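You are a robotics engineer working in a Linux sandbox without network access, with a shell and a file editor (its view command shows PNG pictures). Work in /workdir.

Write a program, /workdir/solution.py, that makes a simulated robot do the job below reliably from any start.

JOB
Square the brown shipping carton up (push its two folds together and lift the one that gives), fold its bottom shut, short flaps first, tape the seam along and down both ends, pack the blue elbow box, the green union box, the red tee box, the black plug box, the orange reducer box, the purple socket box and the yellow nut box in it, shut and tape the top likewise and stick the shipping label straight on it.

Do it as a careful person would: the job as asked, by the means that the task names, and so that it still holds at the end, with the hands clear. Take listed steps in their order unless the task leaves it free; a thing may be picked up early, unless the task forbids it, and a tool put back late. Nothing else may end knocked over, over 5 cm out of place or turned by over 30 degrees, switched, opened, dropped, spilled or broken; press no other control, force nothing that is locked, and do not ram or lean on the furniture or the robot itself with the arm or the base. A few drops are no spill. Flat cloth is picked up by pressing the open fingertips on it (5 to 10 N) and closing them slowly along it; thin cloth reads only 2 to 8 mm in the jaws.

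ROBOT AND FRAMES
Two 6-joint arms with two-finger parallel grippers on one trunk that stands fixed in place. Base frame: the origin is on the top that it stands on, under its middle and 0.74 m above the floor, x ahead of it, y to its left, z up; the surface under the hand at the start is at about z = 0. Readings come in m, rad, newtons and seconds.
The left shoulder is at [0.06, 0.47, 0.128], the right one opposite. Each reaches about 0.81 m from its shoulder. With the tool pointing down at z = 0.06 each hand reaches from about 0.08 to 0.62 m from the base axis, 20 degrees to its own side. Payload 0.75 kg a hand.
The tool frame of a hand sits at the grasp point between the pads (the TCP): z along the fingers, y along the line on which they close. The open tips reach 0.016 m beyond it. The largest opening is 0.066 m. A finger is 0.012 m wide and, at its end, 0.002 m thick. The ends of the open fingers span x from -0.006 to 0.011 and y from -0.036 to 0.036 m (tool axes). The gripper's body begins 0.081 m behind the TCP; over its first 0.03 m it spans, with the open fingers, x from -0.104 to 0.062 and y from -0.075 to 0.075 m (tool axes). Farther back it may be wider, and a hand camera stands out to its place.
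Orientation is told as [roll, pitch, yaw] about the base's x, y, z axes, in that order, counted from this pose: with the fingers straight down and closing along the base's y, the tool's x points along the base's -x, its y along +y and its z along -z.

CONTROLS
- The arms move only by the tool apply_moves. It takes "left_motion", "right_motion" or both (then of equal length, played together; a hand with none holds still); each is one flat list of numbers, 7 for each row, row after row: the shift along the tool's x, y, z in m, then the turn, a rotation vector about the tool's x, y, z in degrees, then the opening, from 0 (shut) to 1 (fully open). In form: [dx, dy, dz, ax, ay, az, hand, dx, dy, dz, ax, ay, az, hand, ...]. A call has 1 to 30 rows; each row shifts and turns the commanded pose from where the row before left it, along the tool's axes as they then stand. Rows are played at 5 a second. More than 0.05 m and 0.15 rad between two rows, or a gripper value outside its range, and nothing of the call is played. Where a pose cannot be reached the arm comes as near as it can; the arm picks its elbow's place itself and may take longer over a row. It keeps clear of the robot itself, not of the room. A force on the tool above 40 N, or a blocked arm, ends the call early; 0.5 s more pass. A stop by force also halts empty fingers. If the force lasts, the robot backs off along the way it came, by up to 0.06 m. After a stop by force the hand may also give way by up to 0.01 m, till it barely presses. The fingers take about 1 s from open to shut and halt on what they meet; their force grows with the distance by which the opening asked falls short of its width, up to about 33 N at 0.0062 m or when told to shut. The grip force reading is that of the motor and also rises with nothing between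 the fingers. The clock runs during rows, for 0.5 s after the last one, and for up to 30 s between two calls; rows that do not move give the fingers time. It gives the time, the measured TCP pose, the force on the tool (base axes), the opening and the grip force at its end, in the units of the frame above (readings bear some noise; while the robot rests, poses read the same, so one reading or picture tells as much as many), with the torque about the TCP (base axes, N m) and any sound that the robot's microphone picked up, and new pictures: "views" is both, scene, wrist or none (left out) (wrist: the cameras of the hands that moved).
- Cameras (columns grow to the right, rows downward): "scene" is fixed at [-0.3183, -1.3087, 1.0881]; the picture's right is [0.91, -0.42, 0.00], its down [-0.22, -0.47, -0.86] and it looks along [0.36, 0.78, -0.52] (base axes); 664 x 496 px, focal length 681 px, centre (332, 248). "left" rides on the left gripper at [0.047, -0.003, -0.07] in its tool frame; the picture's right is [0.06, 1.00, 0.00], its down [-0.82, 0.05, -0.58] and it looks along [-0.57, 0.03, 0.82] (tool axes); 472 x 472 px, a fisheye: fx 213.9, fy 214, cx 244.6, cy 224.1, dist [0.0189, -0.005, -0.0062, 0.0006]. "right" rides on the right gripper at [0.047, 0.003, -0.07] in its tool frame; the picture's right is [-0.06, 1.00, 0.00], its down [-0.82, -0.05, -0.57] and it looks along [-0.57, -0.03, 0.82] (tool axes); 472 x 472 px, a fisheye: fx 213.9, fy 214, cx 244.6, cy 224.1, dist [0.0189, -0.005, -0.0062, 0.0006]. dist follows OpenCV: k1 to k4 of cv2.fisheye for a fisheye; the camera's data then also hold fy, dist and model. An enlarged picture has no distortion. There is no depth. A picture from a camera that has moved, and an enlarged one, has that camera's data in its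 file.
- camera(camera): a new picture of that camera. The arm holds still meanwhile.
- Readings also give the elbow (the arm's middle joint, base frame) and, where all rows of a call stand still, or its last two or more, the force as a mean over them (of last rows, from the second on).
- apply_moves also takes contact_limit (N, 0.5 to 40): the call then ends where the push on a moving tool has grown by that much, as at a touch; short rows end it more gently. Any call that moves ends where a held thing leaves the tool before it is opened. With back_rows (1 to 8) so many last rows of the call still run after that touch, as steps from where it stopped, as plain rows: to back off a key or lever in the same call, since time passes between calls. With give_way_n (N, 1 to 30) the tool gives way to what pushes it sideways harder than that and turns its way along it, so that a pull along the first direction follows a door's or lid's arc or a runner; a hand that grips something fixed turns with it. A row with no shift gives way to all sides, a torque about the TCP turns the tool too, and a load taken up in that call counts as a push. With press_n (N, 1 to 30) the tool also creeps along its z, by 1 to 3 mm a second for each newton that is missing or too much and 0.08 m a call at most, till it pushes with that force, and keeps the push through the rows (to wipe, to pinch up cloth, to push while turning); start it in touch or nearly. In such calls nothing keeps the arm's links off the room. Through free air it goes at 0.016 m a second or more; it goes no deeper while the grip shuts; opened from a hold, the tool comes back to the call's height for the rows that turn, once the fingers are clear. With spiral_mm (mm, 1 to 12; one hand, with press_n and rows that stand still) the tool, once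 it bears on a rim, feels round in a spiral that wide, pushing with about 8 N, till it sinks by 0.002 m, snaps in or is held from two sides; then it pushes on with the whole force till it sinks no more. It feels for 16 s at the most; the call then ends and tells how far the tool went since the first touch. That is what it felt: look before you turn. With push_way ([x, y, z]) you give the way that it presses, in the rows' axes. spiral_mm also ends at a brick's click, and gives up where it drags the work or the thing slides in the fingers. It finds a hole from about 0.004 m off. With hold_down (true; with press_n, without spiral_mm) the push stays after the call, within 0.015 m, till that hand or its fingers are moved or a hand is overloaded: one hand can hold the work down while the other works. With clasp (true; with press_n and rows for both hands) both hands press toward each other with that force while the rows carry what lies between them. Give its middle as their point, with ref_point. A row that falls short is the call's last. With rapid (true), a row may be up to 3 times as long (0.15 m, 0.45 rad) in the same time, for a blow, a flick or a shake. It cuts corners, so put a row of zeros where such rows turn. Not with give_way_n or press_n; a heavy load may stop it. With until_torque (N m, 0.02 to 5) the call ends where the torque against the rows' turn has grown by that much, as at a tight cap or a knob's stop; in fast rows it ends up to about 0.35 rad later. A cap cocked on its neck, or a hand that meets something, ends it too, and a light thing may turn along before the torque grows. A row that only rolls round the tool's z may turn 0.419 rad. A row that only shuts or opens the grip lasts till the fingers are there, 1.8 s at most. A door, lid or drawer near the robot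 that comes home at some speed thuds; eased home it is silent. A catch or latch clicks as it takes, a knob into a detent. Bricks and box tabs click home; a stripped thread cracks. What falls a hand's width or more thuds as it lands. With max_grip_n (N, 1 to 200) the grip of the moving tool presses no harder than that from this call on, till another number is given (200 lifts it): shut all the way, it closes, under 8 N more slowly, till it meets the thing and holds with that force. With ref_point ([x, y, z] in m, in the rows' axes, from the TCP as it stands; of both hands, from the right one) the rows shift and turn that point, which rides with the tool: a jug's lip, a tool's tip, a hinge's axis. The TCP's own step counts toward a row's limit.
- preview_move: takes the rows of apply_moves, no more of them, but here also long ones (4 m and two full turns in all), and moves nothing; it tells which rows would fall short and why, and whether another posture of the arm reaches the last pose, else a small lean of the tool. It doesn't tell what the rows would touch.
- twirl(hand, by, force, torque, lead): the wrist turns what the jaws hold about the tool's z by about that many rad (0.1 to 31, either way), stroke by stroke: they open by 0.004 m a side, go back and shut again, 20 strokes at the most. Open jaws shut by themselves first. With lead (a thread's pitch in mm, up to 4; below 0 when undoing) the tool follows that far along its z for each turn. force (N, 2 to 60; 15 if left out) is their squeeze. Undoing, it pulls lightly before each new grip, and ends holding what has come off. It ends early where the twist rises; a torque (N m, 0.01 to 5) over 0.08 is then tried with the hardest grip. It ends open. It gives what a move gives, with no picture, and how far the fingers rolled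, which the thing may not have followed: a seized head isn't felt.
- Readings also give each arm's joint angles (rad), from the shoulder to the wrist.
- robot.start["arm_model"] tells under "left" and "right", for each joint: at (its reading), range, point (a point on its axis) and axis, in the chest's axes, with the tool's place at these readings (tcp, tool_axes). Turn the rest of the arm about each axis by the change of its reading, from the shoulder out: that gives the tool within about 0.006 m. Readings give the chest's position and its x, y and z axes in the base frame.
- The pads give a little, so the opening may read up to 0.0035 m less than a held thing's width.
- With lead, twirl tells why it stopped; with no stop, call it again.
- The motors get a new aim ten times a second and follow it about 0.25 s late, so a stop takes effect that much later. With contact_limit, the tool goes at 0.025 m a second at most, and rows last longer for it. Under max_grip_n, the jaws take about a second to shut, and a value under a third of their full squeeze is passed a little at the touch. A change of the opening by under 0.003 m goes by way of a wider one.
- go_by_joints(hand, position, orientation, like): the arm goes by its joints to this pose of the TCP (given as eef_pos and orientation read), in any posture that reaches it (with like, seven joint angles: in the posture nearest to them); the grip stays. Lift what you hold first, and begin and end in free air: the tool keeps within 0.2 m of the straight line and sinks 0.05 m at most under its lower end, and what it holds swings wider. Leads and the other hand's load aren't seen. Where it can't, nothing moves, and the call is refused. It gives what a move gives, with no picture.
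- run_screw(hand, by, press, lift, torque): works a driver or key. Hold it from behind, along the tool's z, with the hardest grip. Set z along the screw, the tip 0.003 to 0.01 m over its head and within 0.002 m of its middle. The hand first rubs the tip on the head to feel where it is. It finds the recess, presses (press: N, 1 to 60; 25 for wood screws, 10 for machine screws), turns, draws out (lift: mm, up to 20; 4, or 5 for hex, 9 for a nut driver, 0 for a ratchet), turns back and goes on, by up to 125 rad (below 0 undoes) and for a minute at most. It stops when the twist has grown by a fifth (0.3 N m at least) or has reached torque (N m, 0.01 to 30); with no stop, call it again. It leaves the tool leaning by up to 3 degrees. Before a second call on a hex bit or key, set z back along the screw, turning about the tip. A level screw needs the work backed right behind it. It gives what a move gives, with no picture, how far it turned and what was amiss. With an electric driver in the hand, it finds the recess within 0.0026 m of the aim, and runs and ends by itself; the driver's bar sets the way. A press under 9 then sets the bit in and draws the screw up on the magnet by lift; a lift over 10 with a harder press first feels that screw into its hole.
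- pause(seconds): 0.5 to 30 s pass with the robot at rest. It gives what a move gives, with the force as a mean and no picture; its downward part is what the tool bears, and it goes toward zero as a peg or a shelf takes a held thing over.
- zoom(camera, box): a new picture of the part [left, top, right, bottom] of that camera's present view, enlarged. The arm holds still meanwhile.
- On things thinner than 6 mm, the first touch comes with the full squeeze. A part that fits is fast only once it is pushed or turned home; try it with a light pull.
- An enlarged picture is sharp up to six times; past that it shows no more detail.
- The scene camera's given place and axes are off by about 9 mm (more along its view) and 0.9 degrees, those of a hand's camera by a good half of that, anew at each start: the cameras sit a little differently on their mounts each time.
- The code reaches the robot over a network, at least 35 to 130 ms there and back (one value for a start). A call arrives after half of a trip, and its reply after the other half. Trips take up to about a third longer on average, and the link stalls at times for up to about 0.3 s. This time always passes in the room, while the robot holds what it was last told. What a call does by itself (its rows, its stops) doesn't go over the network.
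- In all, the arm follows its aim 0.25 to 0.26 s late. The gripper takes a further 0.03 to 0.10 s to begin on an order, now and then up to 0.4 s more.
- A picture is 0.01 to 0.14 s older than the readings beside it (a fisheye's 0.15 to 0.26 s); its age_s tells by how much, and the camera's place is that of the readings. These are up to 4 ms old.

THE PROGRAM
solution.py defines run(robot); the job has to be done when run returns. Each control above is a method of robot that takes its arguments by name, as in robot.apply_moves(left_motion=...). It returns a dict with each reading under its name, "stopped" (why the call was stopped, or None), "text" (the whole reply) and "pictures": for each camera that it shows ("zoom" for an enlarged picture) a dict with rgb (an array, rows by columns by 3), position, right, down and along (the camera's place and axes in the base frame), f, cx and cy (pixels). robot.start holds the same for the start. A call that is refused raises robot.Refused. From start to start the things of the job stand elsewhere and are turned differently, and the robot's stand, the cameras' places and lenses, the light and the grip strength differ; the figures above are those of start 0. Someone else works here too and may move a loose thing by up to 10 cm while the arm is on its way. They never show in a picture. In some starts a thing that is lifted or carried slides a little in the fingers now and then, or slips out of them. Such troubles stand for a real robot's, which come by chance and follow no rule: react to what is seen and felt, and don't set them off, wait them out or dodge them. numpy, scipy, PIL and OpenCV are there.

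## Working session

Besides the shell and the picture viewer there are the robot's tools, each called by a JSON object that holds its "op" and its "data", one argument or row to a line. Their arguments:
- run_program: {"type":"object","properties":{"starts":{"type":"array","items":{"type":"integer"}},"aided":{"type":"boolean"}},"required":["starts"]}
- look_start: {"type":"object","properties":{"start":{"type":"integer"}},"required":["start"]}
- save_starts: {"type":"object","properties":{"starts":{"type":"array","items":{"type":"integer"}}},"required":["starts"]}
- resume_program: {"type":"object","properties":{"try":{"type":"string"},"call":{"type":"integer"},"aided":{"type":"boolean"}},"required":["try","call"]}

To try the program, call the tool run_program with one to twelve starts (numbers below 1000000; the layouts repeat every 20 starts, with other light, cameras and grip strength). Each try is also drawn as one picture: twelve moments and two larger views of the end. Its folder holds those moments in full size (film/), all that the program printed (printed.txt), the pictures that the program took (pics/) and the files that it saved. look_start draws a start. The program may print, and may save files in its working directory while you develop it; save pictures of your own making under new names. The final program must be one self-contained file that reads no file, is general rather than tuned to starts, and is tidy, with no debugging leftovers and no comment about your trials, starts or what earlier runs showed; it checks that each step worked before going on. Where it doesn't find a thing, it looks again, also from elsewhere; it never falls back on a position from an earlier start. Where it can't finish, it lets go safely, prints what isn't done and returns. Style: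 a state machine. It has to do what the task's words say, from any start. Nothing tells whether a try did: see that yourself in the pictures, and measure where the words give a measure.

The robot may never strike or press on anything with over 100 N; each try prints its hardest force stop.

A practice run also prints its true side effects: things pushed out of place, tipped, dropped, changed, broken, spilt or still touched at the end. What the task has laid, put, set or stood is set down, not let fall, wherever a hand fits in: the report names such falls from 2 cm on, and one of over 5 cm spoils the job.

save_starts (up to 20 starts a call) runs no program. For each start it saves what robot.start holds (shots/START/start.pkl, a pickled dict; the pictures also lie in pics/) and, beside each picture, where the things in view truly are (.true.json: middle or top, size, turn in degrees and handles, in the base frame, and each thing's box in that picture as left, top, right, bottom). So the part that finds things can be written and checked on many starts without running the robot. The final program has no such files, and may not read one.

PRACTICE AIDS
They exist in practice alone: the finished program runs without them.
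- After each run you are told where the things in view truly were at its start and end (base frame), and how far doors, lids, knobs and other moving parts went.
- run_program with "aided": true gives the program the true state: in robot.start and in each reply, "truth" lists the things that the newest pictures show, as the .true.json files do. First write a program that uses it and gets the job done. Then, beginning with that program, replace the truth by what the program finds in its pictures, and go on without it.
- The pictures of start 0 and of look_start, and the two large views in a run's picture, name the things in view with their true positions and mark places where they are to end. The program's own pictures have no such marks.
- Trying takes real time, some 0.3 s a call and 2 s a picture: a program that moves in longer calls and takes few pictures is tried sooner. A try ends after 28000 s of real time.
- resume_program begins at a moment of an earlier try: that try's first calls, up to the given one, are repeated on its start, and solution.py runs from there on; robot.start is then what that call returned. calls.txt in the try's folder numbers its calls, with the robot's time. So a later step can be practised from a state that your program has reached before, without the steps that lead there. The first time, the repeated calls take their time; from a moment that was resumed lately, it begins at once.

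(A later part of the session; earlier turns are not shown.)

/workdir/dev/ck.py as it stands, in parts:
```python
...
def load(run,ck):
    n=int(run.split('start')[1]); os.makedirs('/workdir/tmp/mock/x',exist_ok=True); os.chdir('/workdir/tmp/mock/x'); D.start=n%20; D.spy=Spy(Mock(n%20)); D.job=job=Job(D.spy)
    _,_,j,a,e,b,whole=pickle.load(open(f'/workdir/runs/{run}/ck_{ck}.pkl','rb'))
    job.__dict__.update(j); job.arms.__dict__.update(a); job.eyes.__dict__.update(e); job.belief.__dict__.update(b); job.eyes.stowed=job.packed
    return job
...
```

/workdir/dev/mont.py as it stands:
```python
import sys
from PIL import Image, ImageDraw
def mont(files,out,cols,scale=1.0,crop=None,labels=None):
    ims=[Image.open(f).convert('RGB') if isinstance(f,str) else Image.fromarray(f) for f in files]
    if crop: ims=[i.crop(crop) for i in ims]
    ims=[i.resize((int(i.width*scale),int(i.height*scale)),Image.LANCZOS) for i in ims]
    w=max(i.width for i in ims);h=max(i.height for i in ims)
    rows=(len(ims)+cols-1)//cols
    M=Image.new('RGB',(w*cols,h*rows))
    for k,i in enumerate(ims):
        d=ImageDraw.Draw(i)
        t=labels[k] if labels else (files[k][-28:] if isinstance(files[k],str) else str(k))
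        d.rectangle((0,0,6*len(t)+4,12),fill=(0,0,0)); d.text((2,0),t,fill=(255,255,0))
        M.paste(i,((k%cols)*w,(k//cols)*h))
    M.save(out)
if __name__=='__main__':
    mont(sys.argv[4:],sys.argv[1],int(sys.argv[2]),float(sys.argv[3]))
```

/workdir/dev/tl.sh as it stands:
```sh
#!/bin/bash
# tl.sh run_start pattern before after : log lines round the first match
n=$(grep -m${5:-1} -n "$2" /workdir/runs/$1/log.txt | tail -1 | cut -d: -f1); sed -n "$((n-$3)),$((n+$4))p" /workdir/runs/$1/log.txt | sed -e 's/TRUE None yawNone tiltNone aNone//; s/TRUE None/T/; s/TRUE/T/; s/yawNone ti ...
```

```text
truly, at the start (base frame, m): brown shipping carton middle [0.364, 0.108, 0.002], turned -90.0 degrees; blue elbow box middle [0.27, 0.538, 0.018], turned -24.0 degrees; brown shipping carton inside top [0.319, 0.108, 0.079], turned -90.0 degrees; green union box middle [0.252, 0.298, 0.018], turned -36.0 degrees; red tee box middle [0.488, 0.435, 0.018], turned -62.0 degrees; black plug box middle [0.423, 0.347, 0.018], turned -146.0 degrees; orange reducer box middle [0.14, 0.148, 0.018], turned -14.0 degrees; purple socket box middle [0.256, 0.4, 0.018], turned 43.0 degrees; yellow nut box middle [0.599, 0.293, 0.018], turned 71.0 degrees; shipping label middle [0.307, -0.234, 0.075], turned -88.0 degrees; red tape gun middle [0.329, -0.403, 0.029], turned 11.0 degrees; label feeder middle [0.333, -0.233, 0.038], turned -88.0 degrees; brown shipping carton left wall middle [0.364, 0.143, 0.008], turned to 2.0 degrees (shut 90.0, open 0.0); brown shipping carton left top flap middle [0.449, 0.144, 0.008], turned to 0.0 degrees (shut 90.0, open 0.0); orange t-shirt middle [0.23, -0.793, 0.026]; brown shipping carton left bottom flap middle [0.279, 0.143, 0.008], turned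 to 0.0 degrees (shut 90.0, open 0.0)
truly, at the end (base frame, m): brown shipping carton middle [0.395, 0.044, 0.052], turned -48.0 degrees; shipping label middle [0.328, -0.034, 0.105], turned 42.0 degrees; red tape gun middle [0.329, -0.405, 0.029], turned 29.0 degrees; label feeder middle [0.333, -0.233, 0.038], turned -88.0 degrees; brown shipping carton right wall middle [0.414, -0.093, 0.052], turned to 87.6 degrees (shut 90.0, open 0.0); brown shipping carton right top flap middle [0.388, -0.065, 0.099], turned to 89.9 degrees (shut 90.0, open 0.0); brown shipping carton back top flap middle [0.313, -0.037, 0.103], turned to 90.2 degrees (shut 90.0, open 0.0); brown shipping carton left wall middle [0.265, 0.074, 0.052], turned to 87.6 degrees (shut 90.0, open 0.0); brown shipping carton left top flap middle [0.292, 0.046, 0.099], turned to 89.9 degrees (shut 90.0, open 0.0); brown shipping carton back wall middle [0.285, -0.063, 0.052], turned to 92.4 degrees (shut 90.0, open 0.0); brown shipping carton front top flap middle [0.366, 0.019, 0.103], turned to 90.2 degrees (shut 90.0, open 0.0)
truly, parts that move: brown shipping carton left wall turns from 90 (shut) to 0 (open) degrees: 2 at the start, 2 to 135 on the way, 87.6 at the end; brown shipping carton left top flap turns from 90 (shut) to 0 (open) degrees: 0 at the start, 0 to 99.4 on the way, 89.9 at the end; brown shipping carton left bottom flap turns from 90 (shut) to 0 (open) degrees: 0 at the start, 0 to 99.9 on the way, 89.7 at the end; brown shipping carton front bottom flap turns from 90 (shut) to 0 (open) degrees: 0 at the start, -1.7 to 90.3 on the way, 90 at the end; brown shipping carton front top flap turns from 90 (shut) to 0 (open) degrees: 0 at the start, -85.8 to 90.3 on the way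, 90.2 at the end; brown shipping carton back wall turns from 90 (shut) to 0 (open) degrees: 178 at the start, 45 to 178 on the way, 92.4 at the end; brown shipping carton back bottom flap turns from 90 (shut) to 0 (open) degrees: 0 at the start, -1.7 to 90.3 on the way, 90 at the end; brown shipping carton back top flap turns from 90 (shut) to 0 (open) degrees: 0 at the start, -84.1 to 90.3 on the way, 90.2 at the end
The carton is packed, sealed and labelled.

start 86: the program ran to its end; ended at 1125 s after 609 calls; force stops 0; side effects: none; picture: runs/095_start86/film.png
truly, at the start (base frame, m): brown shipping carton middle [0.349, 0.099, 0.002], turned -98.0 degrees; blue elbow box middle [0.578, 0.349, 0.018], turned -56.0 degrees; brown shipping carton inside top [0.305, 0.106, 0.079], turned -98.0 degrees; green union box middle [0.316, 0.399, 0.018], turned 119.0 degrees; red tee box middle [0.453, 0.319, 0.018], turned -164.0 degrees; black plug box middle [0.194, 0.311, 0.018], turned -46.0 degrees; orange reducer box middle [0.17, 0.091, 0.018], turned 84.0 degrees; purple socket box middle [0.362, 0.3, 0.018], turned 101.0 degrees; yellow nut box middle [0.232, 0.419, 0.018], turned 61.0 degrees; shipping label middle [0.237, -0.242, 0.075], turned -84.0 degrees; brown shipping carton back bottom flap middle [0.24, -0.037, 0.011], turned to 0.0 degrees (shut 90.0, open 0.0); brown shipping carton back wall middle [0.328, -0.049, 0.011], turned to 178.0 degrees (shut 90.0, open 0.0); brown shipping carton front bottom flap middle [0.261, 0.112, 0.002], turned to 0.0 degrees (shut 90.0, open 0.0); brown shipping carton left bottom flap middle [0.27, 0.146, 0.008], turned to 0.0 degrees (shut 90.0, open 0.0); brown shipping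 carton left wall middle [0.354, 0.134, 0.008], turned to 2.0 degrees (shut 90.0, open 0.0); brown shipping carton back top flap middle [0.415, -0.062, 0.011], turned to 0.0 degrees (shut 90.0, open 0.0)
truly, at the end (base frame, m): brown shipping carton middle [0.381, 0.016, 0.052], turned -51.0 degrees; shipping label middle [0.306, -0.06, 0.105], turned 39.0 degrees; red tape gun middle [0.353, -0.393, 0.029], turned -5.0 degrees; label feeder middle [0.262, -0.239, 0.038], turned -84.0 degrees; brown shipping carton right wall middle [0.395, -0.122, 0.052], turned to 87.6 degrees (shut 90.0, open 0.0); brown shipping carton right top flap middle [0.369, -0.093, 0.099], turned to 89.9 degrees (shut 90.0, open 0.0); brown shipping carton back top flap middle [0.296, -0.062, 0.103], turned to 90.2 degrees (shut 90.0, open 0.0); brown shipping carton back wall middle [0.266, -0.086, 0.052], turned to 92.4 degrees (shut 90.0, open 0.0); brown shipping carton left wall middle [0.253, 0.051, 0.052], turned to 87.6 degrees (shut 90.0, open 0.0); brown shipping carton left top flap middle [0.278, 0.023, 0.099], turned to 89.9 degrees (shut 90.0, open 0.0); brown shipping carton front top flap middle [0.352, -0.009, 0.103], turned to 90.2 degrees (shut 90.0, open 0.0); carton leaflet middle [0.584, -0.066, 0.133], turned -91.0 degrees
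truly, parts that move: brown shipping carton back bottom flap turns from 90 (shut) to 0 (open) degrees: 0 at the start, -3.1 to 90.3 on the way, 90 at the end; brown shipping carton back wall turns from 90 (shut) to 0 (open) degrees: 178 at the start, 45 to 178 on the way, 92.4 at the end; brown shipping carton front bottom flap turns from 90 (shut) to 0 (open) degrees: 0 at the start, -1.5 to 90.3 on the way, 90 at the end; brown shipping carton left bottom flap turns from 90 (shut) to 0 (open) degrees: 0 at the start, 0 to 102.4 on the way, 89.7 at the end; brown shipping carton left wall turns from 90 (shut) to 0 (open) degrees: 2 at the start, 2 to 135 on the way, 87.6 at the end; brown shipping carton back top flap turns from 90 (shut) to 0 (open) degrees: 0 at the start, -86.2 to 90.3 on the way, 90.2 at the end; brown shipping carton left top flap turns from 90 (shut) to 0 (open) degrees: 0 at the start, 0 to 101.1 on the way, 89.9 at the end; brown shipping carton front top flap turns from 90 (shut) to 0 (open) degrees: 0 at the start, -86.1 to 90.3 on the way, 90.2 at the end
pack: the left arm cannot follow the path
The carton is packed, sealed and labelled.

start 72: the program ran to its end; ended at 1239 s after 639 calls; force stops 0; side effects: yellow nut box was let fall 2 cm into its place; picture: runs/095_start72/film.png
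truly, at the start (base frame, m): brown shipping carton middle [0.364, 0.108, 0.002], turned -90.0 degrees; blue elbow box middle [0.27, 0.538, 0.018], turned -24.0 degrees; brown shipping carton inside top [0.319, 0.108, 0.079], turned -90.0 degrees; green union box middle [0.251, 0.298, 0.018], turned -36.0 degrees; red tee box middle [0.488, 0.435, 0.018], turned -62.0 degrees; black plug box middle [0.423, 0.347, 0.018], turned -146.0 degrees; orange reducer box middle [0.14, 0.148, 0.018], turned -14.0 degrees; purple socket box middle [0.256, 0.4, 0.018], turned 43.0 degrees; yellow nut box middle [0.599, 0.293, 0.018], turned 71.0 degrees; shipping label middle [0.307, -0.234, 0.075], turned -88.0 degrees; brown shipping carton back bottom flap middle [0.276, -0.042, 0.011], turned to 0.0 degrees (shut 90.0, open 0.0); brown shipping carton back wall middle [0.365, -0.042, 0.011], turned to 178.0 degrees (shut 90.0, open 0.0); brown shipping carton front bottom flap middle [0.275, 0.108, 0.002], turned to 0.0 degrees (shut 90.0, open 0.0); brown shipping carton left bottom flap middle [0.279, 0.143, 0.008], turned to 0.0 degrees (shut 90.0, open 0.0); brown shipping carton back top flap middle [0.454, -0.041, 0.011], turned to 0.0 degrees (shut 90.0, open 0.0); brown shipping carton left wall middle [0.364, 0.143, 0.008], turned to 2.0 degrees (shut 90.0, open 0.0)
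truly, at the end (base frame, m): brown shipping carton middle [0.372, 0.047, 0.052], turned -38.0 degrees; brown shipping carton inside top [0.325, -0.013, 0.008], turned -38.0 degrees; shipping label middle [0.342, 0.004, 0.105], turned 52.0 degrees; red tape gun middle [0.324, -0.403, 0.029], turned 30.0 degrees; label feeder middle [0.333, -0.233, 0.038], turned -88.0 degrees; brown shipping carton right top flap middle [0.382, -0.059, 0.099], turned to 89.8 degrees (shut 90.0, open 0.0); brown shipping carton right wall middle [0.412, -0.082, 0.052], turned to 90.1 degrees (shut 90.0, open 0.0); brown shipping carton back wall middle [0.277, -0.073, 0.052], turned to 89.9 degrees (shut 90.0, open 0.0); brown shipping carton back top flap middle [0.3, -0.043, 0.103], turned to 89.9 degrees (shut 90.0, open 0.0); brown shipping carton left top flap middle [0.266, 0.032, 0.099], turned to 89.8 degrees (shut 90.0, open 0.0); brown shipping carton front top flap middle [0.349, 0.017, 0.103], turned to 90.1 degrees (shut 90.0, open 0.0); brown shipping carton left wall middle [0.237, 0.056, 0.052], turned to 90.1 degrees (shut 90.0, open 0.0); orange t-shirt middle [0.23, -0.793, 0.026]
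truly, parts that move: brown shipping carton back bottom flap turns from 90 (shut) to 0 (open) degrees: 0 at the start, -1.6 to 90.3 on the way, 90 at the end; brown shipping carton back wall turns from 90 (shut) to 0 (open) degrees: 178 at the start, 45 to 178 on the way, 89.9 at the end; brown shipping carton front bottom flap turns from 90 (shut) to 0 (open) degrees: 0 at the start, -0.6 to 90.3 on the way, 90 at the end; brown shipping carton left bottom flap turns from 90 (shut) to 0 (open) degrees: 0 at the start, 0 to 100.1 on the way, 89.7 at the end; brown shipping carton back top flap turns from 90 (shut) to 0 (open) degrees: 0 at the start, -88 to 90.3 on the way, 89.9 at the end; brown shipping carton left wall turns from 90 (shut) to 0 (open) degrees: 2 at the start, 2 to 135 on the way, 90.1 at the end; brown shipping carton left top flap turns from 90 (shut) to 0 (open) degrees: 0 at the start, 0 to 99.8 on the way, 89.8 at the end; brown shipping carton front top flap turns from 90 (shut) to 0 (open) degrees: 0 at the start, -83.9 to 90.3 on the way, 90.1 at the end
tape: the right arm has no way to do this
The carton is packed, sealed and labelled.
```

```bash
cd /workdir; for s in 84 89 99; do echo "--- $s"; dev/tl.sh 095_start$s "TROUBLE" 12 14 1 | cut -c1-210; done
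```

```text
--- 84
#193 t419 apply_moves heard: rip
#193 t419 down roller[-126 -5 -33] rot[-3 -54 -1] r[-4 0 -1] w22 T [303 -78 126] yaw-39.0 a87
#194 t420 off roller[-147 1 -30] rot[-2 -43 -1] r[3 0 -2] w22 T [303 -78 126] yaw-39.0 a87
#195 t424 apply_moves heard: snap
#195 t424 tear roller[-138 5 86] rot[-1 -1 0] r[0 3 -7] w22 T [303 -78 126] yaw-39.0 a87
#197 t426 leave roller[-83 1 100] rot[0 5 0] l[0 0 0] w0 r[1 4 -5] w22 T [304 -74 127] yaw-39.0 a87
#197 t426 ===== return_gun cpu 22 pics 63 real 852
#199 t426 look rs 0.2s car 58/65 gun 88/133[11,1,6] 
#199 t426 carton [304 -73 126] [-39 0 0] sk88 up[91 89 90 89] | T [304 -74 127] yaw-39.0 a87
#199 t426 go r 0.30 [-13, 0, 90, 0] q[0.5 0.3 1.9 -0.6 1.9 -2.1]
#201 t441 apply_moves STOP stopped in row 30 (right hand): the held thing left the tool; the commanded pose is now the measured one heard: thud / stop
#201 t441 TROUBLE check_loads < play < run_plan < <genexpr> < travel < go < prepare < put_gun_back < do_return_gun:3342 :: the gun slipped out of the 
#201 t441 ===== recover cpu 23 pics 65 real 880
#201 t441 ===== return_gun cpu 23 pics 65 real 880
#201 t441 go r 0.95 q[-0.1 -0.9 2.4 -0. 1.1 0.1]
#206 t448 look rs 0.4s car 100/112 UNSURE ['gun']
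#206 t448 carton [305 -74 126] [-39 0 0] sk88 up[91 89 90 89] | T [304 -74 127] yaw-39.0 a87
#206 t448 go r 0.97 q[0.6 -0.6 2.2 -0.5 1.3 1.3]
#209 t451 look rs 0.4s car 99/109 UNSURE ['gun']
#209 t451 carton [305 -74 126] [-39 0 0] sk88 up[92 89 90 89] | T [304 -74 127] yaw-39.0 a87
#210 t451 go r 0.97 q[0.1 -0.3 1.9 -0. 1.2 0. ]
#212 t455 go r 0.98 q[0.4 -1.1 2.4 -0. 1.6 0.1]
#214 t457 go r 0.88 q[1.5 -1.2 2.3 -0. 2. 0.3]
#216 t460 go r 0.96 q[0.6 0. 1.7 -0. 1.2 0. ]
#218 t464 go r 0.98 q[1. -0.6 2.2 -0. 1.3 0. ]
#220 t466 go r 0.99 q[1.6 -0.8 2.3 -0. 1.4 0.1]
--- 89
#595 t1057 go r 0.01 [-8, 0, 90, 0] q[0.5 0.3 1.9 -0.5 2. -2.2]
#600 t1076 found gun [45 -15 54] [5. 176. -57.]
#600 t1076 look rs 0.9s car 107/127 gun 78/111[,7,-3,1] 
#600 t1076 carton [332 -24 53] [-47 0 0] sk91 up[89 89 89 89] | T yaw-47.0 a88 bT90 fT90 lT90 rT90
#602 t1076 look rs 0.3s car 109/128 gun 79/111[,6,-2,1] 
#602 t1076 carton [332 -25 53] [-47 0 0] sk91 up[88 89 89 89] | T yaw-47.0 a88 bT90 fT90 lT90 rT90
#602 t1076 go r 0.03 [-18, -60, -30, 1] q[-0.5 -0.2 2.3 1.4 1.7 -2.6]
#606 t1086 look rs 0.4s car 117/139 gun 121/193[,7,-5,2] 
#606 t1086 carton [333 -25 53] [-47 0 0] sk91 up[87 89 89 89] | T yaw-47.0 a88 bT90 fT90 lT90 rT90
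#608 t1086 look rs 0.2s car 122/139 gun 126/186[,8,-5,2] 
#608 t1086 carton [333 -25 53] [-47 0 0] sk91 up[86 89 89 89] | T yaw-47.0 a88 bT90 fT90 lT90 rT90
#609 t1092 apply_moves STOP stopped in row 21 (right hand): the held thing left the tool; the commanded pose is now the measured one stopped in row 21
#609 t1092 TROUBLE check_loads < play < follow < run < put_gun_back < do_return_gun:3342 :: the gun slipped out of the fingers
#609 t1092 ===== recover cpu 73 pics 226 real 2101
#610 t1094 down r[0 -2 8] w0 T yaw-47.0 a88 bT90 fT90 lT90 rT90
#610 t1094 ===== return_gun cpu 73 pics 226 real 2103
#610 t1094 go r 0.95 q[0.4 -0.9 2.4 -0. 1.1 0.1]
#614 t1099 look rs 0.7s car 135/159 UNSURE ['gun']
#614 t1099 carton [333 -24 53] [-47 0 0] sk91 up[84 89 89 89] | T yaw-47.0 a88 bT90 fT90 lT90 rT90
#614 t1099 go r 0.97 q[1.1 -0.6 2.2 -0.5 1.4 1.3]
#618 t1103 look rs 0.7s car 134/155 UNSURE ['gun']
#618 t1103 carton [333 -25 53] [-47 0 0] sk91 up[83 89 89 89] | T yaw-47.0 a88 bT90 fT90 lT90 rT90
#619 t1103 go r 0.96 q[0.1 -0.2 1.9 -0. 1.2 0. ]
#621 t1106 go r 0.98 q[0.3 -1. 2.4 -0. 1.5 0.1]
#623 t1109 go r 0.98 q[0.6 0. 1.6 -0. 1.2 0. ]
#625 t1112 go r 0.98 q[1. -0.5 2.2 -0. 1.3 0. ]
#627 t1114 go r 0.75 q[1.2 -0.8 2.3 -0. 1.9 -0. ]
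--- 99
#684 t1111 look rs 0.5s car 192/201 
#684 t1111 carton [315 -40 55] [-48 1 0] sk90 up[51 87 52 84] | T yaw-48.0 tilt91 a90 bT51 fT52 lT87 rT87
#684 t1111 go r 1.13 [8, 65, 20] q[0.3 0.5 1.3 -0.1 1.7 2.8]
#688 t1118 look rs 0.1s car 158/164 
#688 t1118 carton [315 -40 55] [-48 1 0] sk90 up[51 87 52 84] | T yaw-48.0 tilt91 a90 bT51 fT52 lT87 rT87
#689 t1122 down r[0 0 0] w46 T yaw-48.0 tilt91 a90 bT51 fT52 lT87 rT87
#692 t1126 settle r[0 -2 -1] w34 T yaw-48.0 tilt91 a90 bT51 fT52 lT87 rT87
#695 t1136 lift r[-3 2 -4] w22 T yaw-48.0 tilt91 a90 bT51 fT52 lT87 rT87
#695 t1136 grasp 33.2
#695 t1136 ===== tape cpu 87 pics 287 real 2280
#695 t1136 go l 0.89 [0, -12, -50, 45] q[-1.1 0.4 1.2 0.1 1. -0.1] r 0.93 [14] q[0.5 -0.1 2.1 -0.2 -1. 0.2]
#697 t1146 apply_moves STOP stopped in row 30 (right hand): the held thing left the tool; the commanded pose is now the measured one heard: thud / sto
#697 t1146 TROUBLE check_loads < play < run_plan < <genexpr> < travel < go < prepare < tape < do_tape:3335 :: the gun slipped out of the fingers
#697 t1146 ===== recover cpu 88 pics 287 real 2292
#697 t1146 ===== tape cpu 88 pics 287 real 2292
#697 t1146 go l 0.99 q[-1.1 -0.1 1.7 0. 1. 0. ] r 0.95 q[1.1 -0.3 1.9 -0. 1. 0. ]
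#704 t1152 look lrs 0.7s car 352/365 UNSURE ['gun']
#704 t1152 carton [315 -41 55] [-48 1 0] sk90 up[51 87 52 83] | T [316 -38 54] yaw-48.0 tilt91 a90 bT51 fT52 lT87 rT87
#704 t1152 ===== take_gun cpu 88 pics 290 real 2303
#704 t1152 go r 0.99 q[0.3 -0.4 2.1 -0. 0.9 0. ]
#707 t1156 look rs 0.6s car 196/203 lea 25/41 UNSURE ['gun']
#707 t1156 carton [315 -41 55] [-48 1 0] sk90 up[51 87 52 83] | T yaw-48.0 tilt91 a90 bT51 fT52 lT87 rT87
#707 t1156 go r 0.97 q[0.7 -0.2 1.9 -0.5 1.1 1.1]
#710 t1159 look rs 0.5s car 176/183 lea 27/41 UNSURE ['gun']
#710 t1159 carton [315 -41 55] [-48 1 0] sk90 up[51 87 52 83] | T [316 -38 54] yaw-48.0 tilt91 a90 bT51 fT52 lT87 rT87
#711 t1159 go r 0.98 q[0.1 -0.2 1.9 -0. 1.2 0. ]
#713 t1162 go r 0.99 q[0.6 0. 1.7 -0. 1.2 0. ]
```

View /workdir/runs/095_start84/film.png

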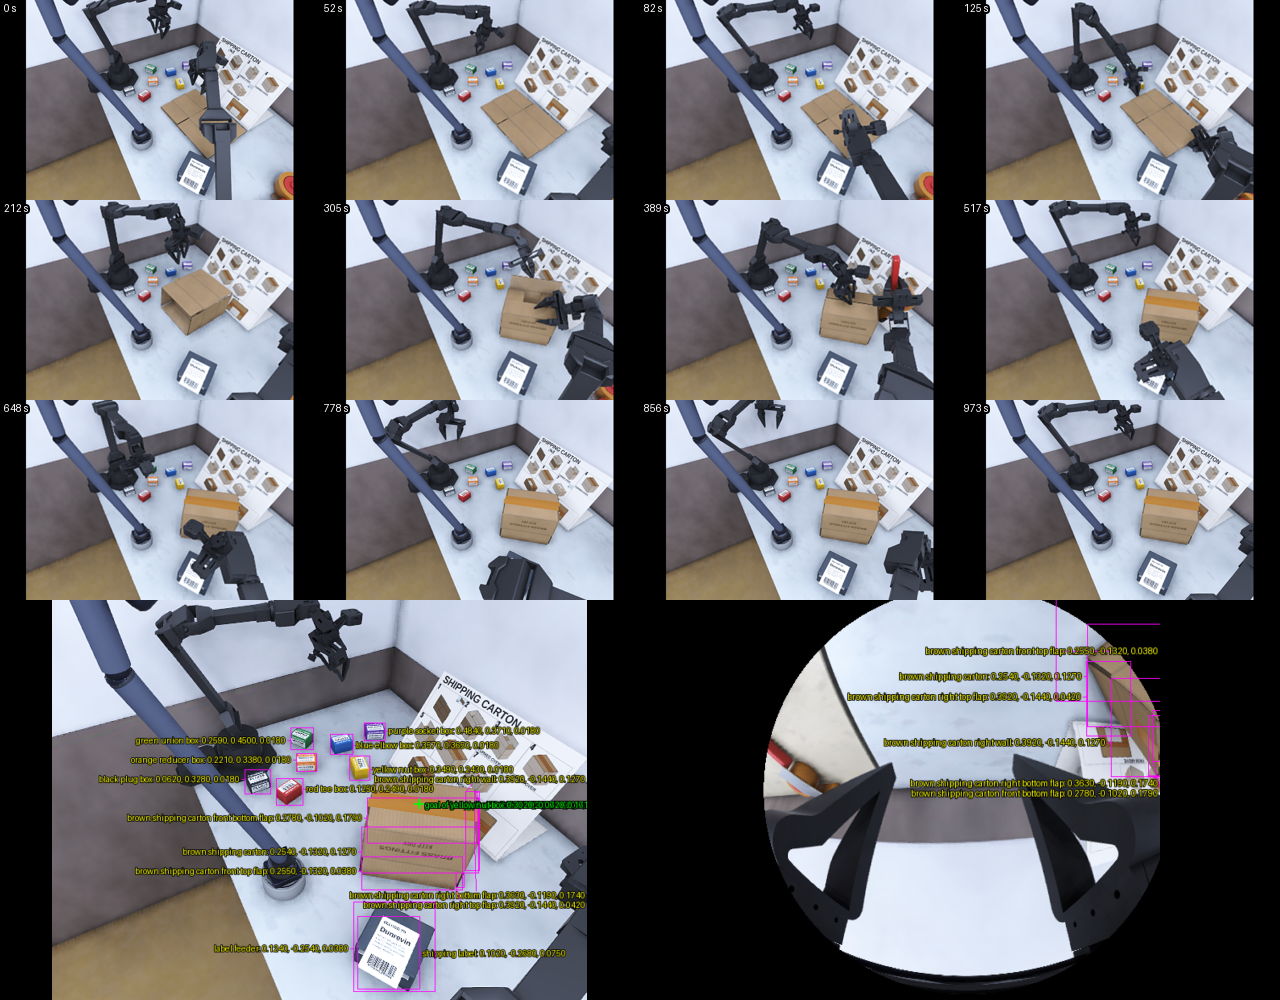

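```bash
cd /workdir && for s in 84 89 99; do ls runs/095_start$s | head -20 | tr '\n' ' '; ls runs/095_start$s/pics | wc -l; done; ls runs/095_start84/pics | sed -n '130,150p'; ls runs/095_start84/looks | sed -n '55,90p' | tr '\n' ' '; grep -n "^ *20[0-2]" runs/095_start84/calls.txt | cut -c1-200; sed -n 1,62p src/z_dev.py | cut -c1-220
```

```text
calls.txt ck_048_make_room.pkl ck_048_square.pkl ck_087_stand_up.pkl ck_103_fold.pkl ck_119_fold.pkl ck_139_fold.pkl ck_153_fold.pkl ck_153_take_gun.pkl ck_168_tape.pkl ck_197_return_gun.pkl ck_201_recover.pkl ck_201_return_gun.pkl ck_292_recover.pkl ck_293_return_gun.pkl ck_385_recover.pkl ck_386_return_gun.pkl ck_474_recover.pkl ck_475_return_gun.pkl ck_562_recover.pkl 512
calls.txt ck_049_make_room.pkl ck_136_square.pkl ck_176_stand_up.pkl ck_192_fold.pkl ck_204_fold.pkl ck_234_fold.pkl ck_268_fold.pkl ck_282_fold.pkl ck_282_take_gun.pkl ck_299_tape.pkl ck_326_return_gun.pkl ck_345_check_tape.pkl ck_350_turn_over.pkl ck_366_splay.pkl ck_366_turn_over.pkl ck_379_pack.pkl ck_395_pack.pkl ck_411_pack.pkl ck_427_pack.pkl 834
calls.txt ck_049_make_room.pkl ck_091_square.pkl ck_1079_recover.pkl ck_131_stand_up.pkl ck_147_fold.pkl ck_163_fold.pkl ck_183_fold.pkl ck_197_fold.pkl ck_197_take_gun.pkl ck_211_tape.pkl ck_237_return_gun.pkl ck_249_check_tape.pkl ck_255_turn_over.pkl ck_271_splay.pkl ck_271_turn_over.pkl ck_284_pack.pkl ck_300_pack.pkl ck_316_pack.pkl ck_332_pack.pkl 980
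217_zoom.png
229_zoom.json
229_zoom.png
231_right.json
231_right.png
232_zoom.json
232_zoom.png
239_right.json
239_right.png
240_zoom.json
240_zoom.png
242_right.json
242_right.png
243_zoom.json
243_zoom.png
244_scene.json
244_scene.png
246_right.json
246_right.png
248_right.json
248_right.png
103.pkl 103_l.jpg 103_r.jpg 103_s.jpg 108.pkl 108_l.jpg 108_r.jpg 108_s.jpg 119.pkl 119_l.jpg 119_r.jpg 119_s.jpg 124.pkl 124_l.jpg 124_r.jpg 124_s.jpg 139.pkl 139_l.jpg 139_r.jpg 139_s.jpg 144.pkl 144_l.jpg 144_r.jpg 144_s.jpg 153.pkl 153_l.jpg 153_r.jpg 153_s.jpg 157.pkl 157_r.jpg 157_s.jpg 161.pkl 161_r.jpg 161_s.jpg 178.pkl 178_l.jpg 200:200 433.8 s apply_moves
201:201 440.6 s apply_moves
202:202 441.6 s apply_moves


# ================================================================ development hooks (not in the final program)
import json, os, pickle, re, time, traceback, copyreg
from scipy.optimize import least_squares
np.set_printoptions(precision=3, suppress=True, linewidth=250)
PRE = 'brown shipping carton'


class Spy:
    def __init__(s, robot):
        s.r = robot; s.start = robot.start; s.Refused = robot.Refused; s.truth = {}; s.base = 0; s.t = robot.start.get('time_s', 0); s.n = 0; s.note(robot.start); s.pics = 0
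    def note(s, r):
        for t in r.get('truth') or []: s.truth[t['name']] = dict(t, n=s.n)
        s.t = r.get('time_s', s.t)
    def __getattr__(s, k):
        f = getattr(s.r, k)
        def g(**a):
            s.n += 1
            try: r = f(**a)
            except s.Refused as e: say('REFUSED', k, str(e)[:200]); raise
            if k == 'apply_moves' and D.job and type(s.r).__name__ != 'Mock':
                with open('ft.txt', 'a') as ft:
                    for h in HANDS:
                        if h + '_motion' in a: print(s.n, int(h == 'right'), D.job.belief.load[h], *read_joints(r, h), *D.job.arms.way[h].round(2), *r[h + '_contact_force'], *r[h + '_ft_torque'], file=ft)
            s.note(r); s.pics += k in ('camera', 'zoom')
            extra = [l for l in (r.get('text') or '').split('\n') if l and not l.startswith(('left', 'right', 'chest', 'time', 'stops so far', 'hardest press'))] if k not in ('camera', 'zoom') else []
            if r.get('stopped') or extra: say('   ', k, 'STOP' if r.get('stopped') else '', r.get('stopped') or '', ' / '.join(extra)[:260])
            return r
        return g


class D:
    spy = job = log = None; cfg = {}; looks = 0; start = 0


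def say(*a):
    if D.log is None: return
    print('#%d t%.0f' % (D.spy.n, D.spy.t), *a, file=D.log, flush=True)


def mm(v): return (np.asarray(v) * 1000).round().astype(int)


def true_name(n):
    if n in BOXES: return next((k for k in D.spy.truth if k.startswith(n) and k.endswith('box')), None)
    return {'gun': 'red tape gun', 'feeder': 'label feeder', 'label': 'shipping label'}.get(n)


def carton_truth(since):
    T = {n: t for n, t in D.spy.truth.items() if n.startswith(PRE) and t['n'] >= since}; a = None; fl = []
    for n, t in sorted(T.items()):
        if n.endswith('wall'): a = 180 - t['now'] if 'back' in n else t['now']
        if n.endswith('flap') and abs(t['now']) > 1.5: fl.append('%s%s%d' % (n[22], n.split()[4][0].upper(), round(t['now'])))
    c = T.get(PRE); w = {n.split()[3]: np.array(t['centre']) for n, t in T.items() if n.endswith('wall')}
    if c: w['front'] = np.array(c['centre'])
    mid = (w['front'] + w['back']) / 2 if 'front' in w and 'back' in w else (w['left'] + w['right']) / 2 if 'left' in w and 'right' in w else None
    return 'TRUE %s yaw%s tilt%s a%s %s' % (None if mid is None else mm(mid), c and c['yaw'], c and c['tilt'], a and round(a), ' '.join(fl))


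def carton_text(b):
    c = b['carton']; return 'carton %s %s sk%.0f up%s' % (mm(c[:3]), (c[3:6] / DEG).round().astype(int), c[6] / DEG, (c[7:11] / DEG).round().astype(int))
```

```bash
cd /workdir && ls runs/095_start84/pics/*right.png | sed -n '28,42p' | xargs -n1 basename | tr '\n' ' '; python3 dev/mont.py tmp/m1.png 4 0.7 $(ls runs/095_start84/pics/2[0-3]*right.png | head -4) $(ls runs/095_start89/pics/6[0-4]*right.png | sed -n '1p;3p;5p;6p') $(ls runs/095_start99/pics/7[0-3]*right.png | head -4); for s in 84 89 99; do grep -h "grasp\|STOP" runs/095_start$s/log.txt | cut -c1-330; done
```

```text
246_right.png 248_right.png 250_right.png 252_right.png 254_right.png 256_right.png 273_right.png 277_right.png 279_right.png 281_right.png 283_right.png 285_right.png 287_right.png 302_right.png 306_right.png #168 t361    grasp 30.8
#201 t441     apply_moves STOP stopped in row 30 (right hand): the held thing left the tool; the commanded pose is now the measured one heard: thud / stopped in row 30 (right hand): the held thing left the tool; the commanded pose is now the measured one
#299 t539    grasp 22.2
#566 t996    grasp 22.0
#609 t1092     apply_moves STOP stopped in row 21 (right hand): the held thing left the tool; the commanded pose is now the measured one stopped in row 21 (right hand): the held thing left the tool; the commanded pose is now the measured one
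#211 t418    grasp 32.9
#695 t1136    grasp 33.2
#697 t1146     apply_moves STOP stopped in row 30 (right hand): the held thing left the tool; the commanded pose is now the measured one heard: thud / stopped in row 30 (right hand): the held thing left the tool; the commanded pose is now the measured one
```

View /workdir/tmp/m1.png

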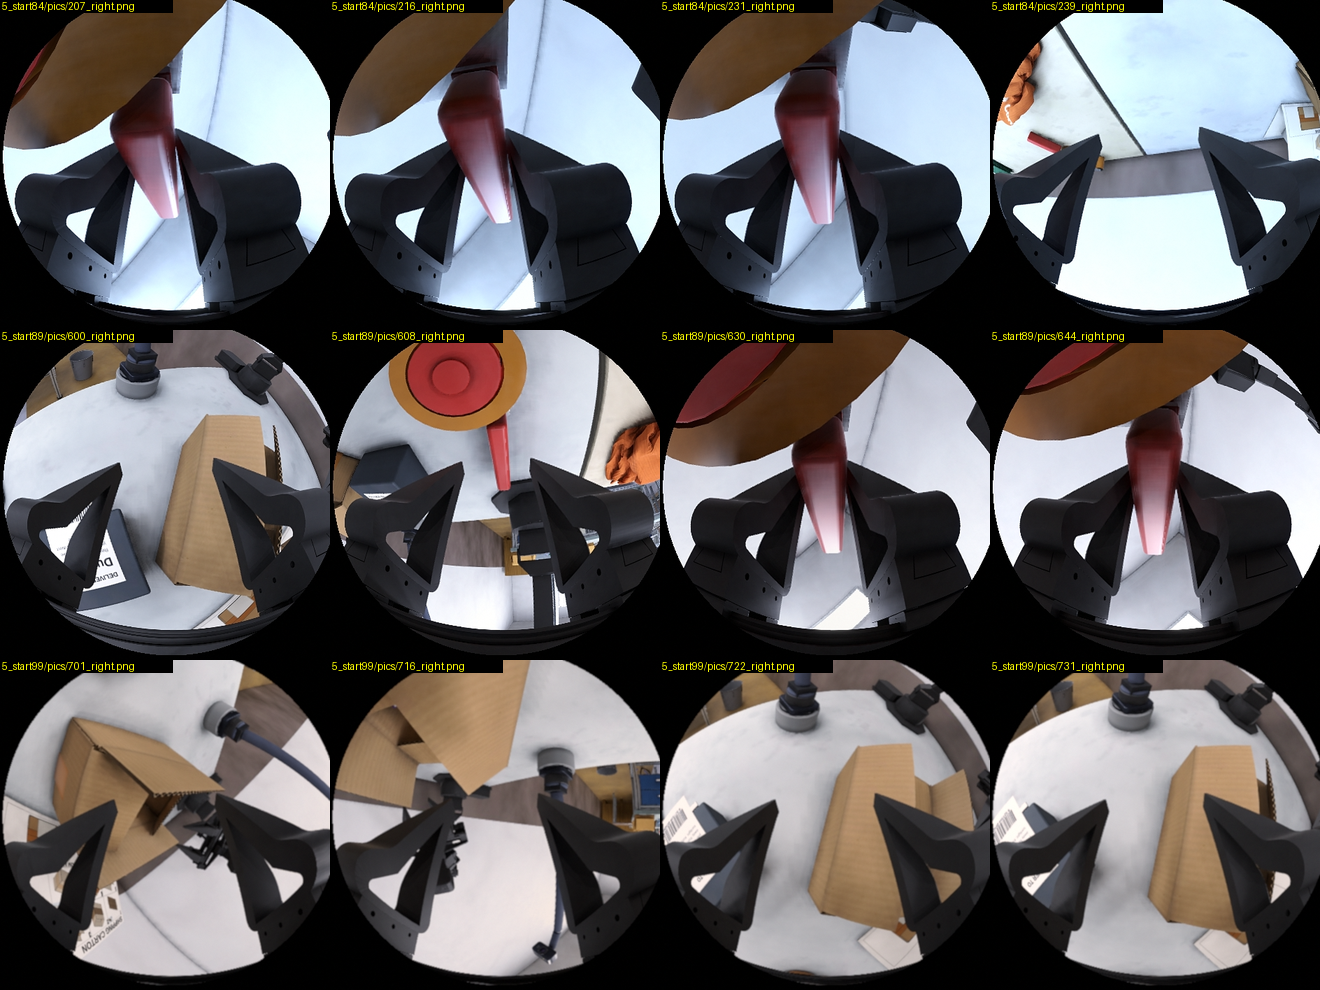

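```bash
cd /workdir && grep -n "109[0-9]\.[0-9] s" runs/095_start89/calls.txt | head -3; grep -n "114[0-9]\.[0-9] s" runs/095_start99/calls.txt | head -3; cat > tmp/gunpos.py <<'EOF'
import glob,json,sys,os
for s in (84,89,99):
    fs=sorted(glob.glob(f'runs/095_start{s}/pics/*.json'),key=lambda f:int(os.path.basename(f).split('_')[0]))
    print(s,len(fs),list(json.load(open(fs[-1])).keys()))
EOF
python3 tmp/gunpos.py; cat dev/head.py | head -40; cat dev/ck.py | head -30
```

```text
609:609 1092.1 s apply_moves
610:610 1093.5 s apply_moves
611:611 1095.7 s apply_moves
697:697 1145.7 s apply_moves
698:698 1146.8 s apply_moves
699:699 1147.7 s go_by_joints
84 256 ['position', 'right', 'down', 'along', 'f', 'cx', 'cy', 'fy', 'dist', 'model', 'age_s']
89 417 ['position', 'right', 'down', 'along', 'f', 'cx', 'cy', 'fy', 'dist', 'model', 'age_s']
99 490 ['position', 'right', 'down', 'along', 'f', 'cx', 'cy', 'fy', 'dist', 'model', 'age_s']
import sys,os,glob,json,pickle
os.environ['OPENBLAS_NUM_THREADS']='1'
for _f in sorted(glob.glob('/workdir/src/[a-z]_*.py')): exec(compile(open(_f).read(),_f,'exec'))
def replay(run,n):
    """belief, views, truth of a saved look"""
    bd,vs,a,k,(tum,uns,dou,sto,flo),truth=pickle.load(open(f'/workdir/runs/{run}/looks/{n:03d}.pkl','rb'))
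    b=Belief(); b.__dict__.update(bd); views=[View(unpack(p),c,b,balls,w) for c,p,balls,w in vs]
    e=Eyes.__new__(Eyes); e.belief=b; e.sealed=False; e.tumbled,e.unsure,e.doubts,e.stowed,e.floors=tum,uns,dou,sto,flo; return e,views,truth,k
def looks(run): return sorted(int(os.path.basename(f)[:3]) for f in glob.glob(f'/workdir/runs/{run}/looks/*.pkl'))
def sheet(ims,cols,path='/workdir/tmp/m1.png'):
    h=max(i.shape[0] for i in ims); w=max(i.shape[1] for i in ims); out=np.zeros((h*((len(ims)+cols-1)//cols),w*cols,3),'u1')
    for k,i in enumerate(ims): out[k//cols*h:k//cols*h+i.shape[0],k%cols*w:k%cols*w+i.shape[1]]=i
    cv2.imwrite(path,out[...,::-1])
def crop(v,P,r=0.07,n=160,text=''):
    u=v.pixels(np.array(P,float)); s=v.focal[0]*r/norm(P-v.p); g=np.stack(np.meshgrid(np.linspace(-s,s,n),np.linspace(-s,s,n)),-1)+u
    im=np.ascontiguousarray(np.clip(v.sample(g)*205,0,255).astype('u1')); cv2.putText(im,text,(2,12),0,0.45,(255,255,0),1); return im
exec(open('/workdir/dev/mocklib.py').read())
def load(run,ck):
    n=int(run.split('start')[1]); os.makedirs('/workdir/tmp/mock/x',exist_ok=True); os.chdir('/workdir/tmp/mock/x'); D.start=n%20; D.spy=Spy(Mock(n%20)); D.job=job=Job(D.spy)
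    _,_,j,a,e,b,whole=pickle.load(open(f'/workdir/runs/{run}/ck_{ck}.pkl','rb'))
    job.__dict__.update(j); job.arms.__dict__.update(a); job.eyes.__dict__.update(e); job.belief.__dict__.update(b); job.eyes.stowed=job.packed
    return job
def detail(j,h,poses,ignore=(),touch=()):
    a=j.arms; room=Room(a,h,ignore,touch,other=False); out=[]
    for path in a.postures_for(h,Pose(np.array([p.p for p in poses]),np.array([p.R for p in poses]))):
        q=path-j.belief[h][OFFSET]; op=np.array([p.opening or 0 for p in poses]); op=np.maximum(op,a.width(h)) if j.belief.held_by(h) else op
        g=room.gaps(path,op,on_bench=True); jm=joint_margin(q)
        out.append('jm%.2f@%d el%.2f tq%.1f wr%.2f dq%.1f gap%.3f@%d'%(jm.min(),jm.argmin(),q[:,2].min(),gravity_torques(h,q,0.35)[:,1].max(),np.abs(path[:,4]).min(),np.abs(np.diff(path,axis=0)).max(initial=0),g.min(),g.argmin()))
    return out
```

```bash
cd /workdir && python3 dev/mont.py tmp/m1.png 4 0.7 runs/095_start84/looks/{206,209}_r.jpg runs/095_start89/looks/{594,600,608,614,618}_r.jpg runs/095_start89/looks/614_s.jpg runs/095_start99/looks/{704,707,710}_r.jpg runs/095_start99/looks/707_s.jpg; dev/tl.sh 095_start89 "TROUBLE" 45 0 1 | cut -c1-170 | head -36
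```

```text
#573 t1014 look rls 0.3s car 233/245 gun 82/152[10,-4,1] fee 72/116 
#573 t1014 carton [332 -24 53] [-47 0 0] sk92 up[53 88 53 86] | T [323 -22 52] yaw-47.0 a88 bT53 fT53 lT89 rT89
#574 t1017 hold roller[166 6 68] rot[2 1 1] l[1 -4 11] w40 T [323 -22 52] yaw-47.0 a88 bT90 fT90 lT90 rT90
#575 t1020 lower roller[139 -4 -41] rot[0 -14 3] r[2 -1 -2] w22 T [323 -22 52] yaw-47.0 a88 bT90 fT90 lT90 rT90
#576 t1021 touch roller[127 -6 -42] rot[0 -15 1] r[4 -4 -4] w22 T [323 -22 52] yaw-47.0 a88 bT90 fT90 lT90 rT90
#577 t1022 stick roller[127 2 -39] rot[1 -14 1] r[8 -4 -4] w23 T [323 -22 52] yaw-47.0 a88 bT90 fT90 lT90 rT90
#578 t1023 apply_moves heard: rip
#578 t1023 stick roller[126 11 -36] rot[4 -14 -1] r[10 -5 1] w24 T [323 -22 52] yaw-47.0 a88 bT90 fT90 lT90 rT90
#579 t1026 climb roller[114 22 23] rot[8 -5 1] r[3 1 -1] w22 T [323 -22 52] yaw-47.0 a88 bT90 fT90 lT90 rT90
#581 t1026 look rs 0.1s car 63/71 gun 84/109[,8,-4,1] fee 15/28 
#581 t1026 carton [332 -24 53] [-47 0 0] sk92 up[90 89 90 89] | T [323 -22 52] yaw-47.0 a88 bT90 fT90 lT90 rT90
#582 t1029 apply_moves heard: rip
#582 t1029 edge roller[70 2 11] rot[0 2 0] r[4 -2 11] w22 T [323 -22 52] yaw-47.0 a88 bT90 fT90 lT90 rT90
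#583 t1032 apply_moves heard: rip
#583 t1032 aside roller[63 -3 10] rot[0 2 0] l[3 -1 1] w0 T yaw-47.0 a88 bT90 fT90 lT90 rT90
#584 t1036 apply_moves heard: rip, rip, rip
#584 t1036 along roller[-92 -3 11] rot[0 2 0] r[4 -2 11] w22 T yaw-47.0 a88 bT90 fT90 lT90 rT90
#585 t1039 anchor roller[-91 -3 10] rot[0 2 0] l[2 -6 18] w0 T yaw-47.0 bT90 fT90 lT90 rT90
#586 t1042 apply_moves heard: rip
#586 t1042 over roller[-128 -2 4] rot[-1 -17 0] r[3 -1 6] w22 T yaw-47.0 bT90 fT90 lT90 rT90
#587 t1046 tilt roller[-159 -5 -5] rot[-2 -35 0] r[3 0 -4] w22 T yaw-47.0 bT90 fT90 lT90 rT90
#588 t1048 meet roller[-135 -7 -16] rot[-2 -50 0] r[3 -2 -5] w22 T yaw-47.0 bT90 fT90 lT90 rT90
#589 t1050 apply_moves heard: rip, rip
#589 t1050 down roller[-135 -5 -44] rot[-2 -51 3] r[-4 -1 -3] w25 T yaw-47.0 bT90 fT90 lT90 rT90
#590 t1052 off roller[-159 -1 -40] rot[-2 -40 3] r[5 -1 -4] w25 T yaw-47.0 bT90 fT90 lT90 rT90
#591 t1055 apply_moves heard: snap
#591 t1055 tear roller[-140 10 83] rot[2 0 1] r[4 2 -6] w24 T yaw-47.0 bT90 fT90 lT90 rT90
#593 t1057 leave roller[-85 6 96] rot[1 5 0] l[0 0 1] w0 r[4 1 -5] w23 T yaw-47.0 a88 bT90 fT90 lT90 rT90
#593 t1057 ===== return_gun cpu 68 pics 216 real 2030
#595 t1057 found gun [63 -15 -14] [3. -180. 13.]
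#595 t1057 look rs 1.1s car 60/71 gun 95/129[,9,-3,0] 
#595 t1057 carton [332 -24 53] [-47 0 0] sk91 up[90 89 90 89] | T yaw-47.0 a88 bT90 fT90 lT90 rT90
#595 t1057 go r 0.01 [-8, 0, 90, 0] q[0.5 0.3 1.9 -0.5 2. -2.2]
#600 t1076 found gun [45 -15 54] [5. 176. -57.]
#600 t1076 look rs 0.9s car 107/127 gun 78/111[,7,-3,1] 
#600 t1076 carton [332 -24 53] [-47 0 0] sk91 up[89 89 89 89] | T yaw-47.0 a88 bT90 fT90 lT90 rT90Traceback (most recent call last):
  File "/workdir/dev/mont.py", line 17, in <module>
    mont(sys.argv[4:],sys.argv[1],int(sys.argv[2]),float(sys.argv[3]))
    ~~~~^^^^^^^^^^^^^^^^^^^^^^^^^^^^^^^^^^^^^^^^^^^^^^^^^^^^^^^^^^^^^^
  File "/workdir/dev/mont.py", line 4, in mont
    ims=[Image.open(f).convert('RGB') if isinstance(f,str) else Image.fromarray(f) for f in files]
         ~~~~~~~~~~^^^
    fp = builtins.open(filename, "rb")
FileNotFoundError: [Errno 2] No such file or directory: 'runs/095_start89/looks/594_r.jpg'
```

View /workdir/tmp/m1.png

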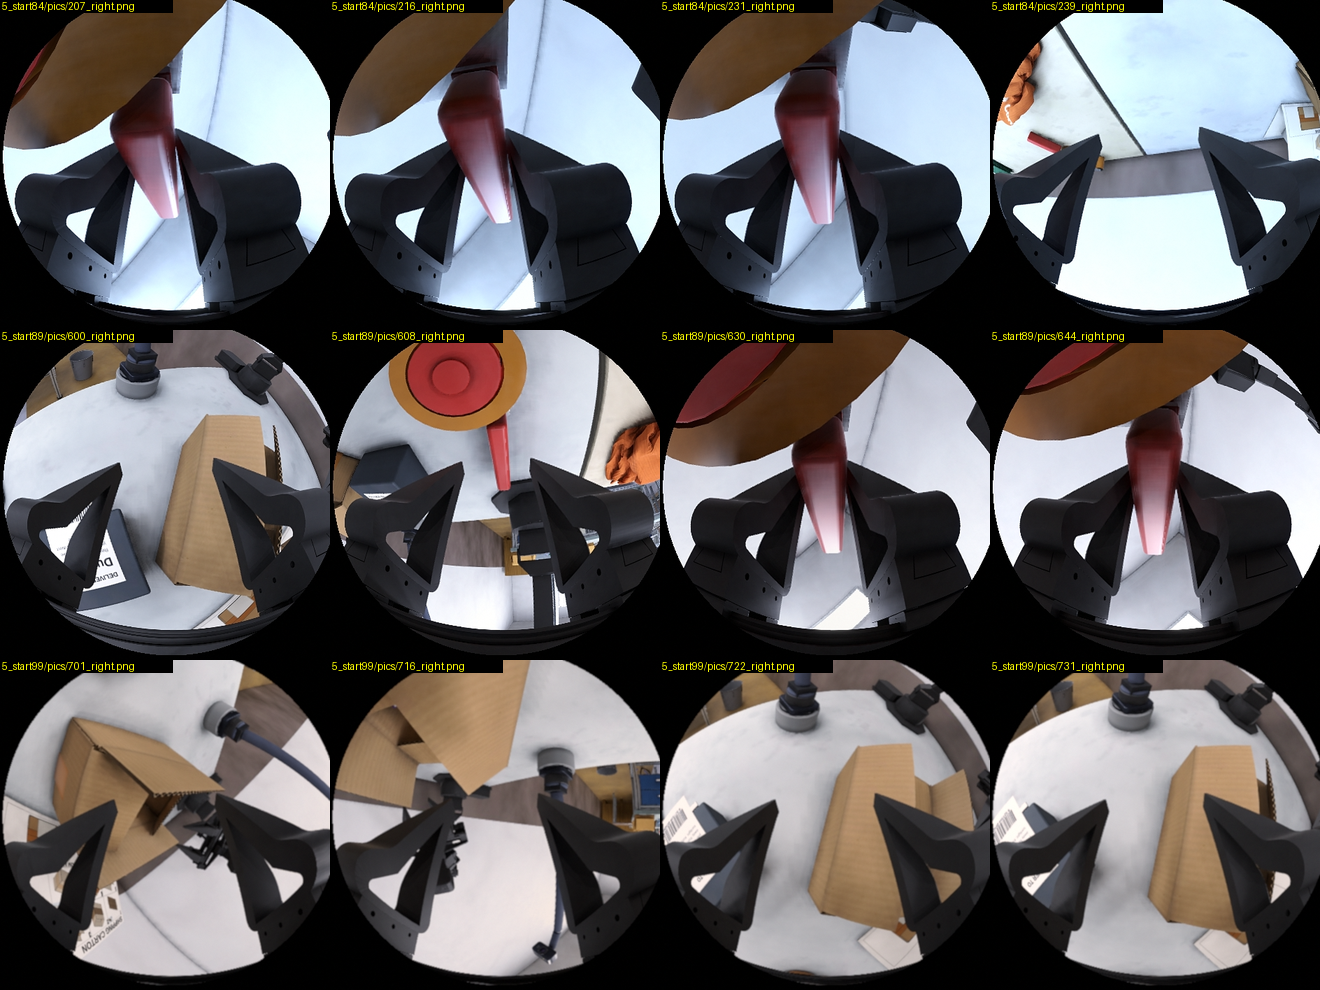

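```bash
cd /workdir && python3 dev/mont.py tmp/m1.png 4 0.62 runs/095_start84/looks/{206,209}_r.jpg runs/095_start89/looks/{595,600,608,614,618}_r.jpg runs/095_start89/looks/614_s.jpg runs/095_start99/looks/{704,707,710}_r.jpg runs/095_start99/looks/707_s.jpg; grep -l "gun slipped" runs/*/printed.txt; for f in $(grep -l "gun slipped" runs/0[6-9]*/printed.txt); do d=$(dirname $f); echo $d $(grep "gun slipped" $f | tr '\n' ' ') '|' $(tail -1 $f | cut -c1-60); done; ls -d runs/0[6-9]* | wc -l
```

```text
runs/083_start15/printed.txt
runs/084_start23/printed.txt
runs/093_start45/printed.txt
runs/095_start84/printed.txt
runs/095_start89/printed.txt
runs/095_start99/printed.txt
runs/083_start15 return_gun: the gun slipped out of the fingers | Not done: pack the boxes, fold the top, tape the top, stick
runs/084_start23 return_gun: the gun slipped out of the fingers | Not done: tape the top, stick the label on straight and flat
runs/093_start45 tape: the gun slipped out of the fingers | Not done: tape the top, stick the label on straight and flat
runs/095_start84 return_gun: the gun slipped out of the fingers | Not done: tape the bottom, pack the boxes, fold the top, tap
runs/095_start89 return_gun: the gun slipped out of the fingers | Not done: tape the top, stick the label on straight and flat
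runs/095_start99 tape: the gun slipped out of the fingers | Not done: tape the top, stick the label on straight and flat
110
```

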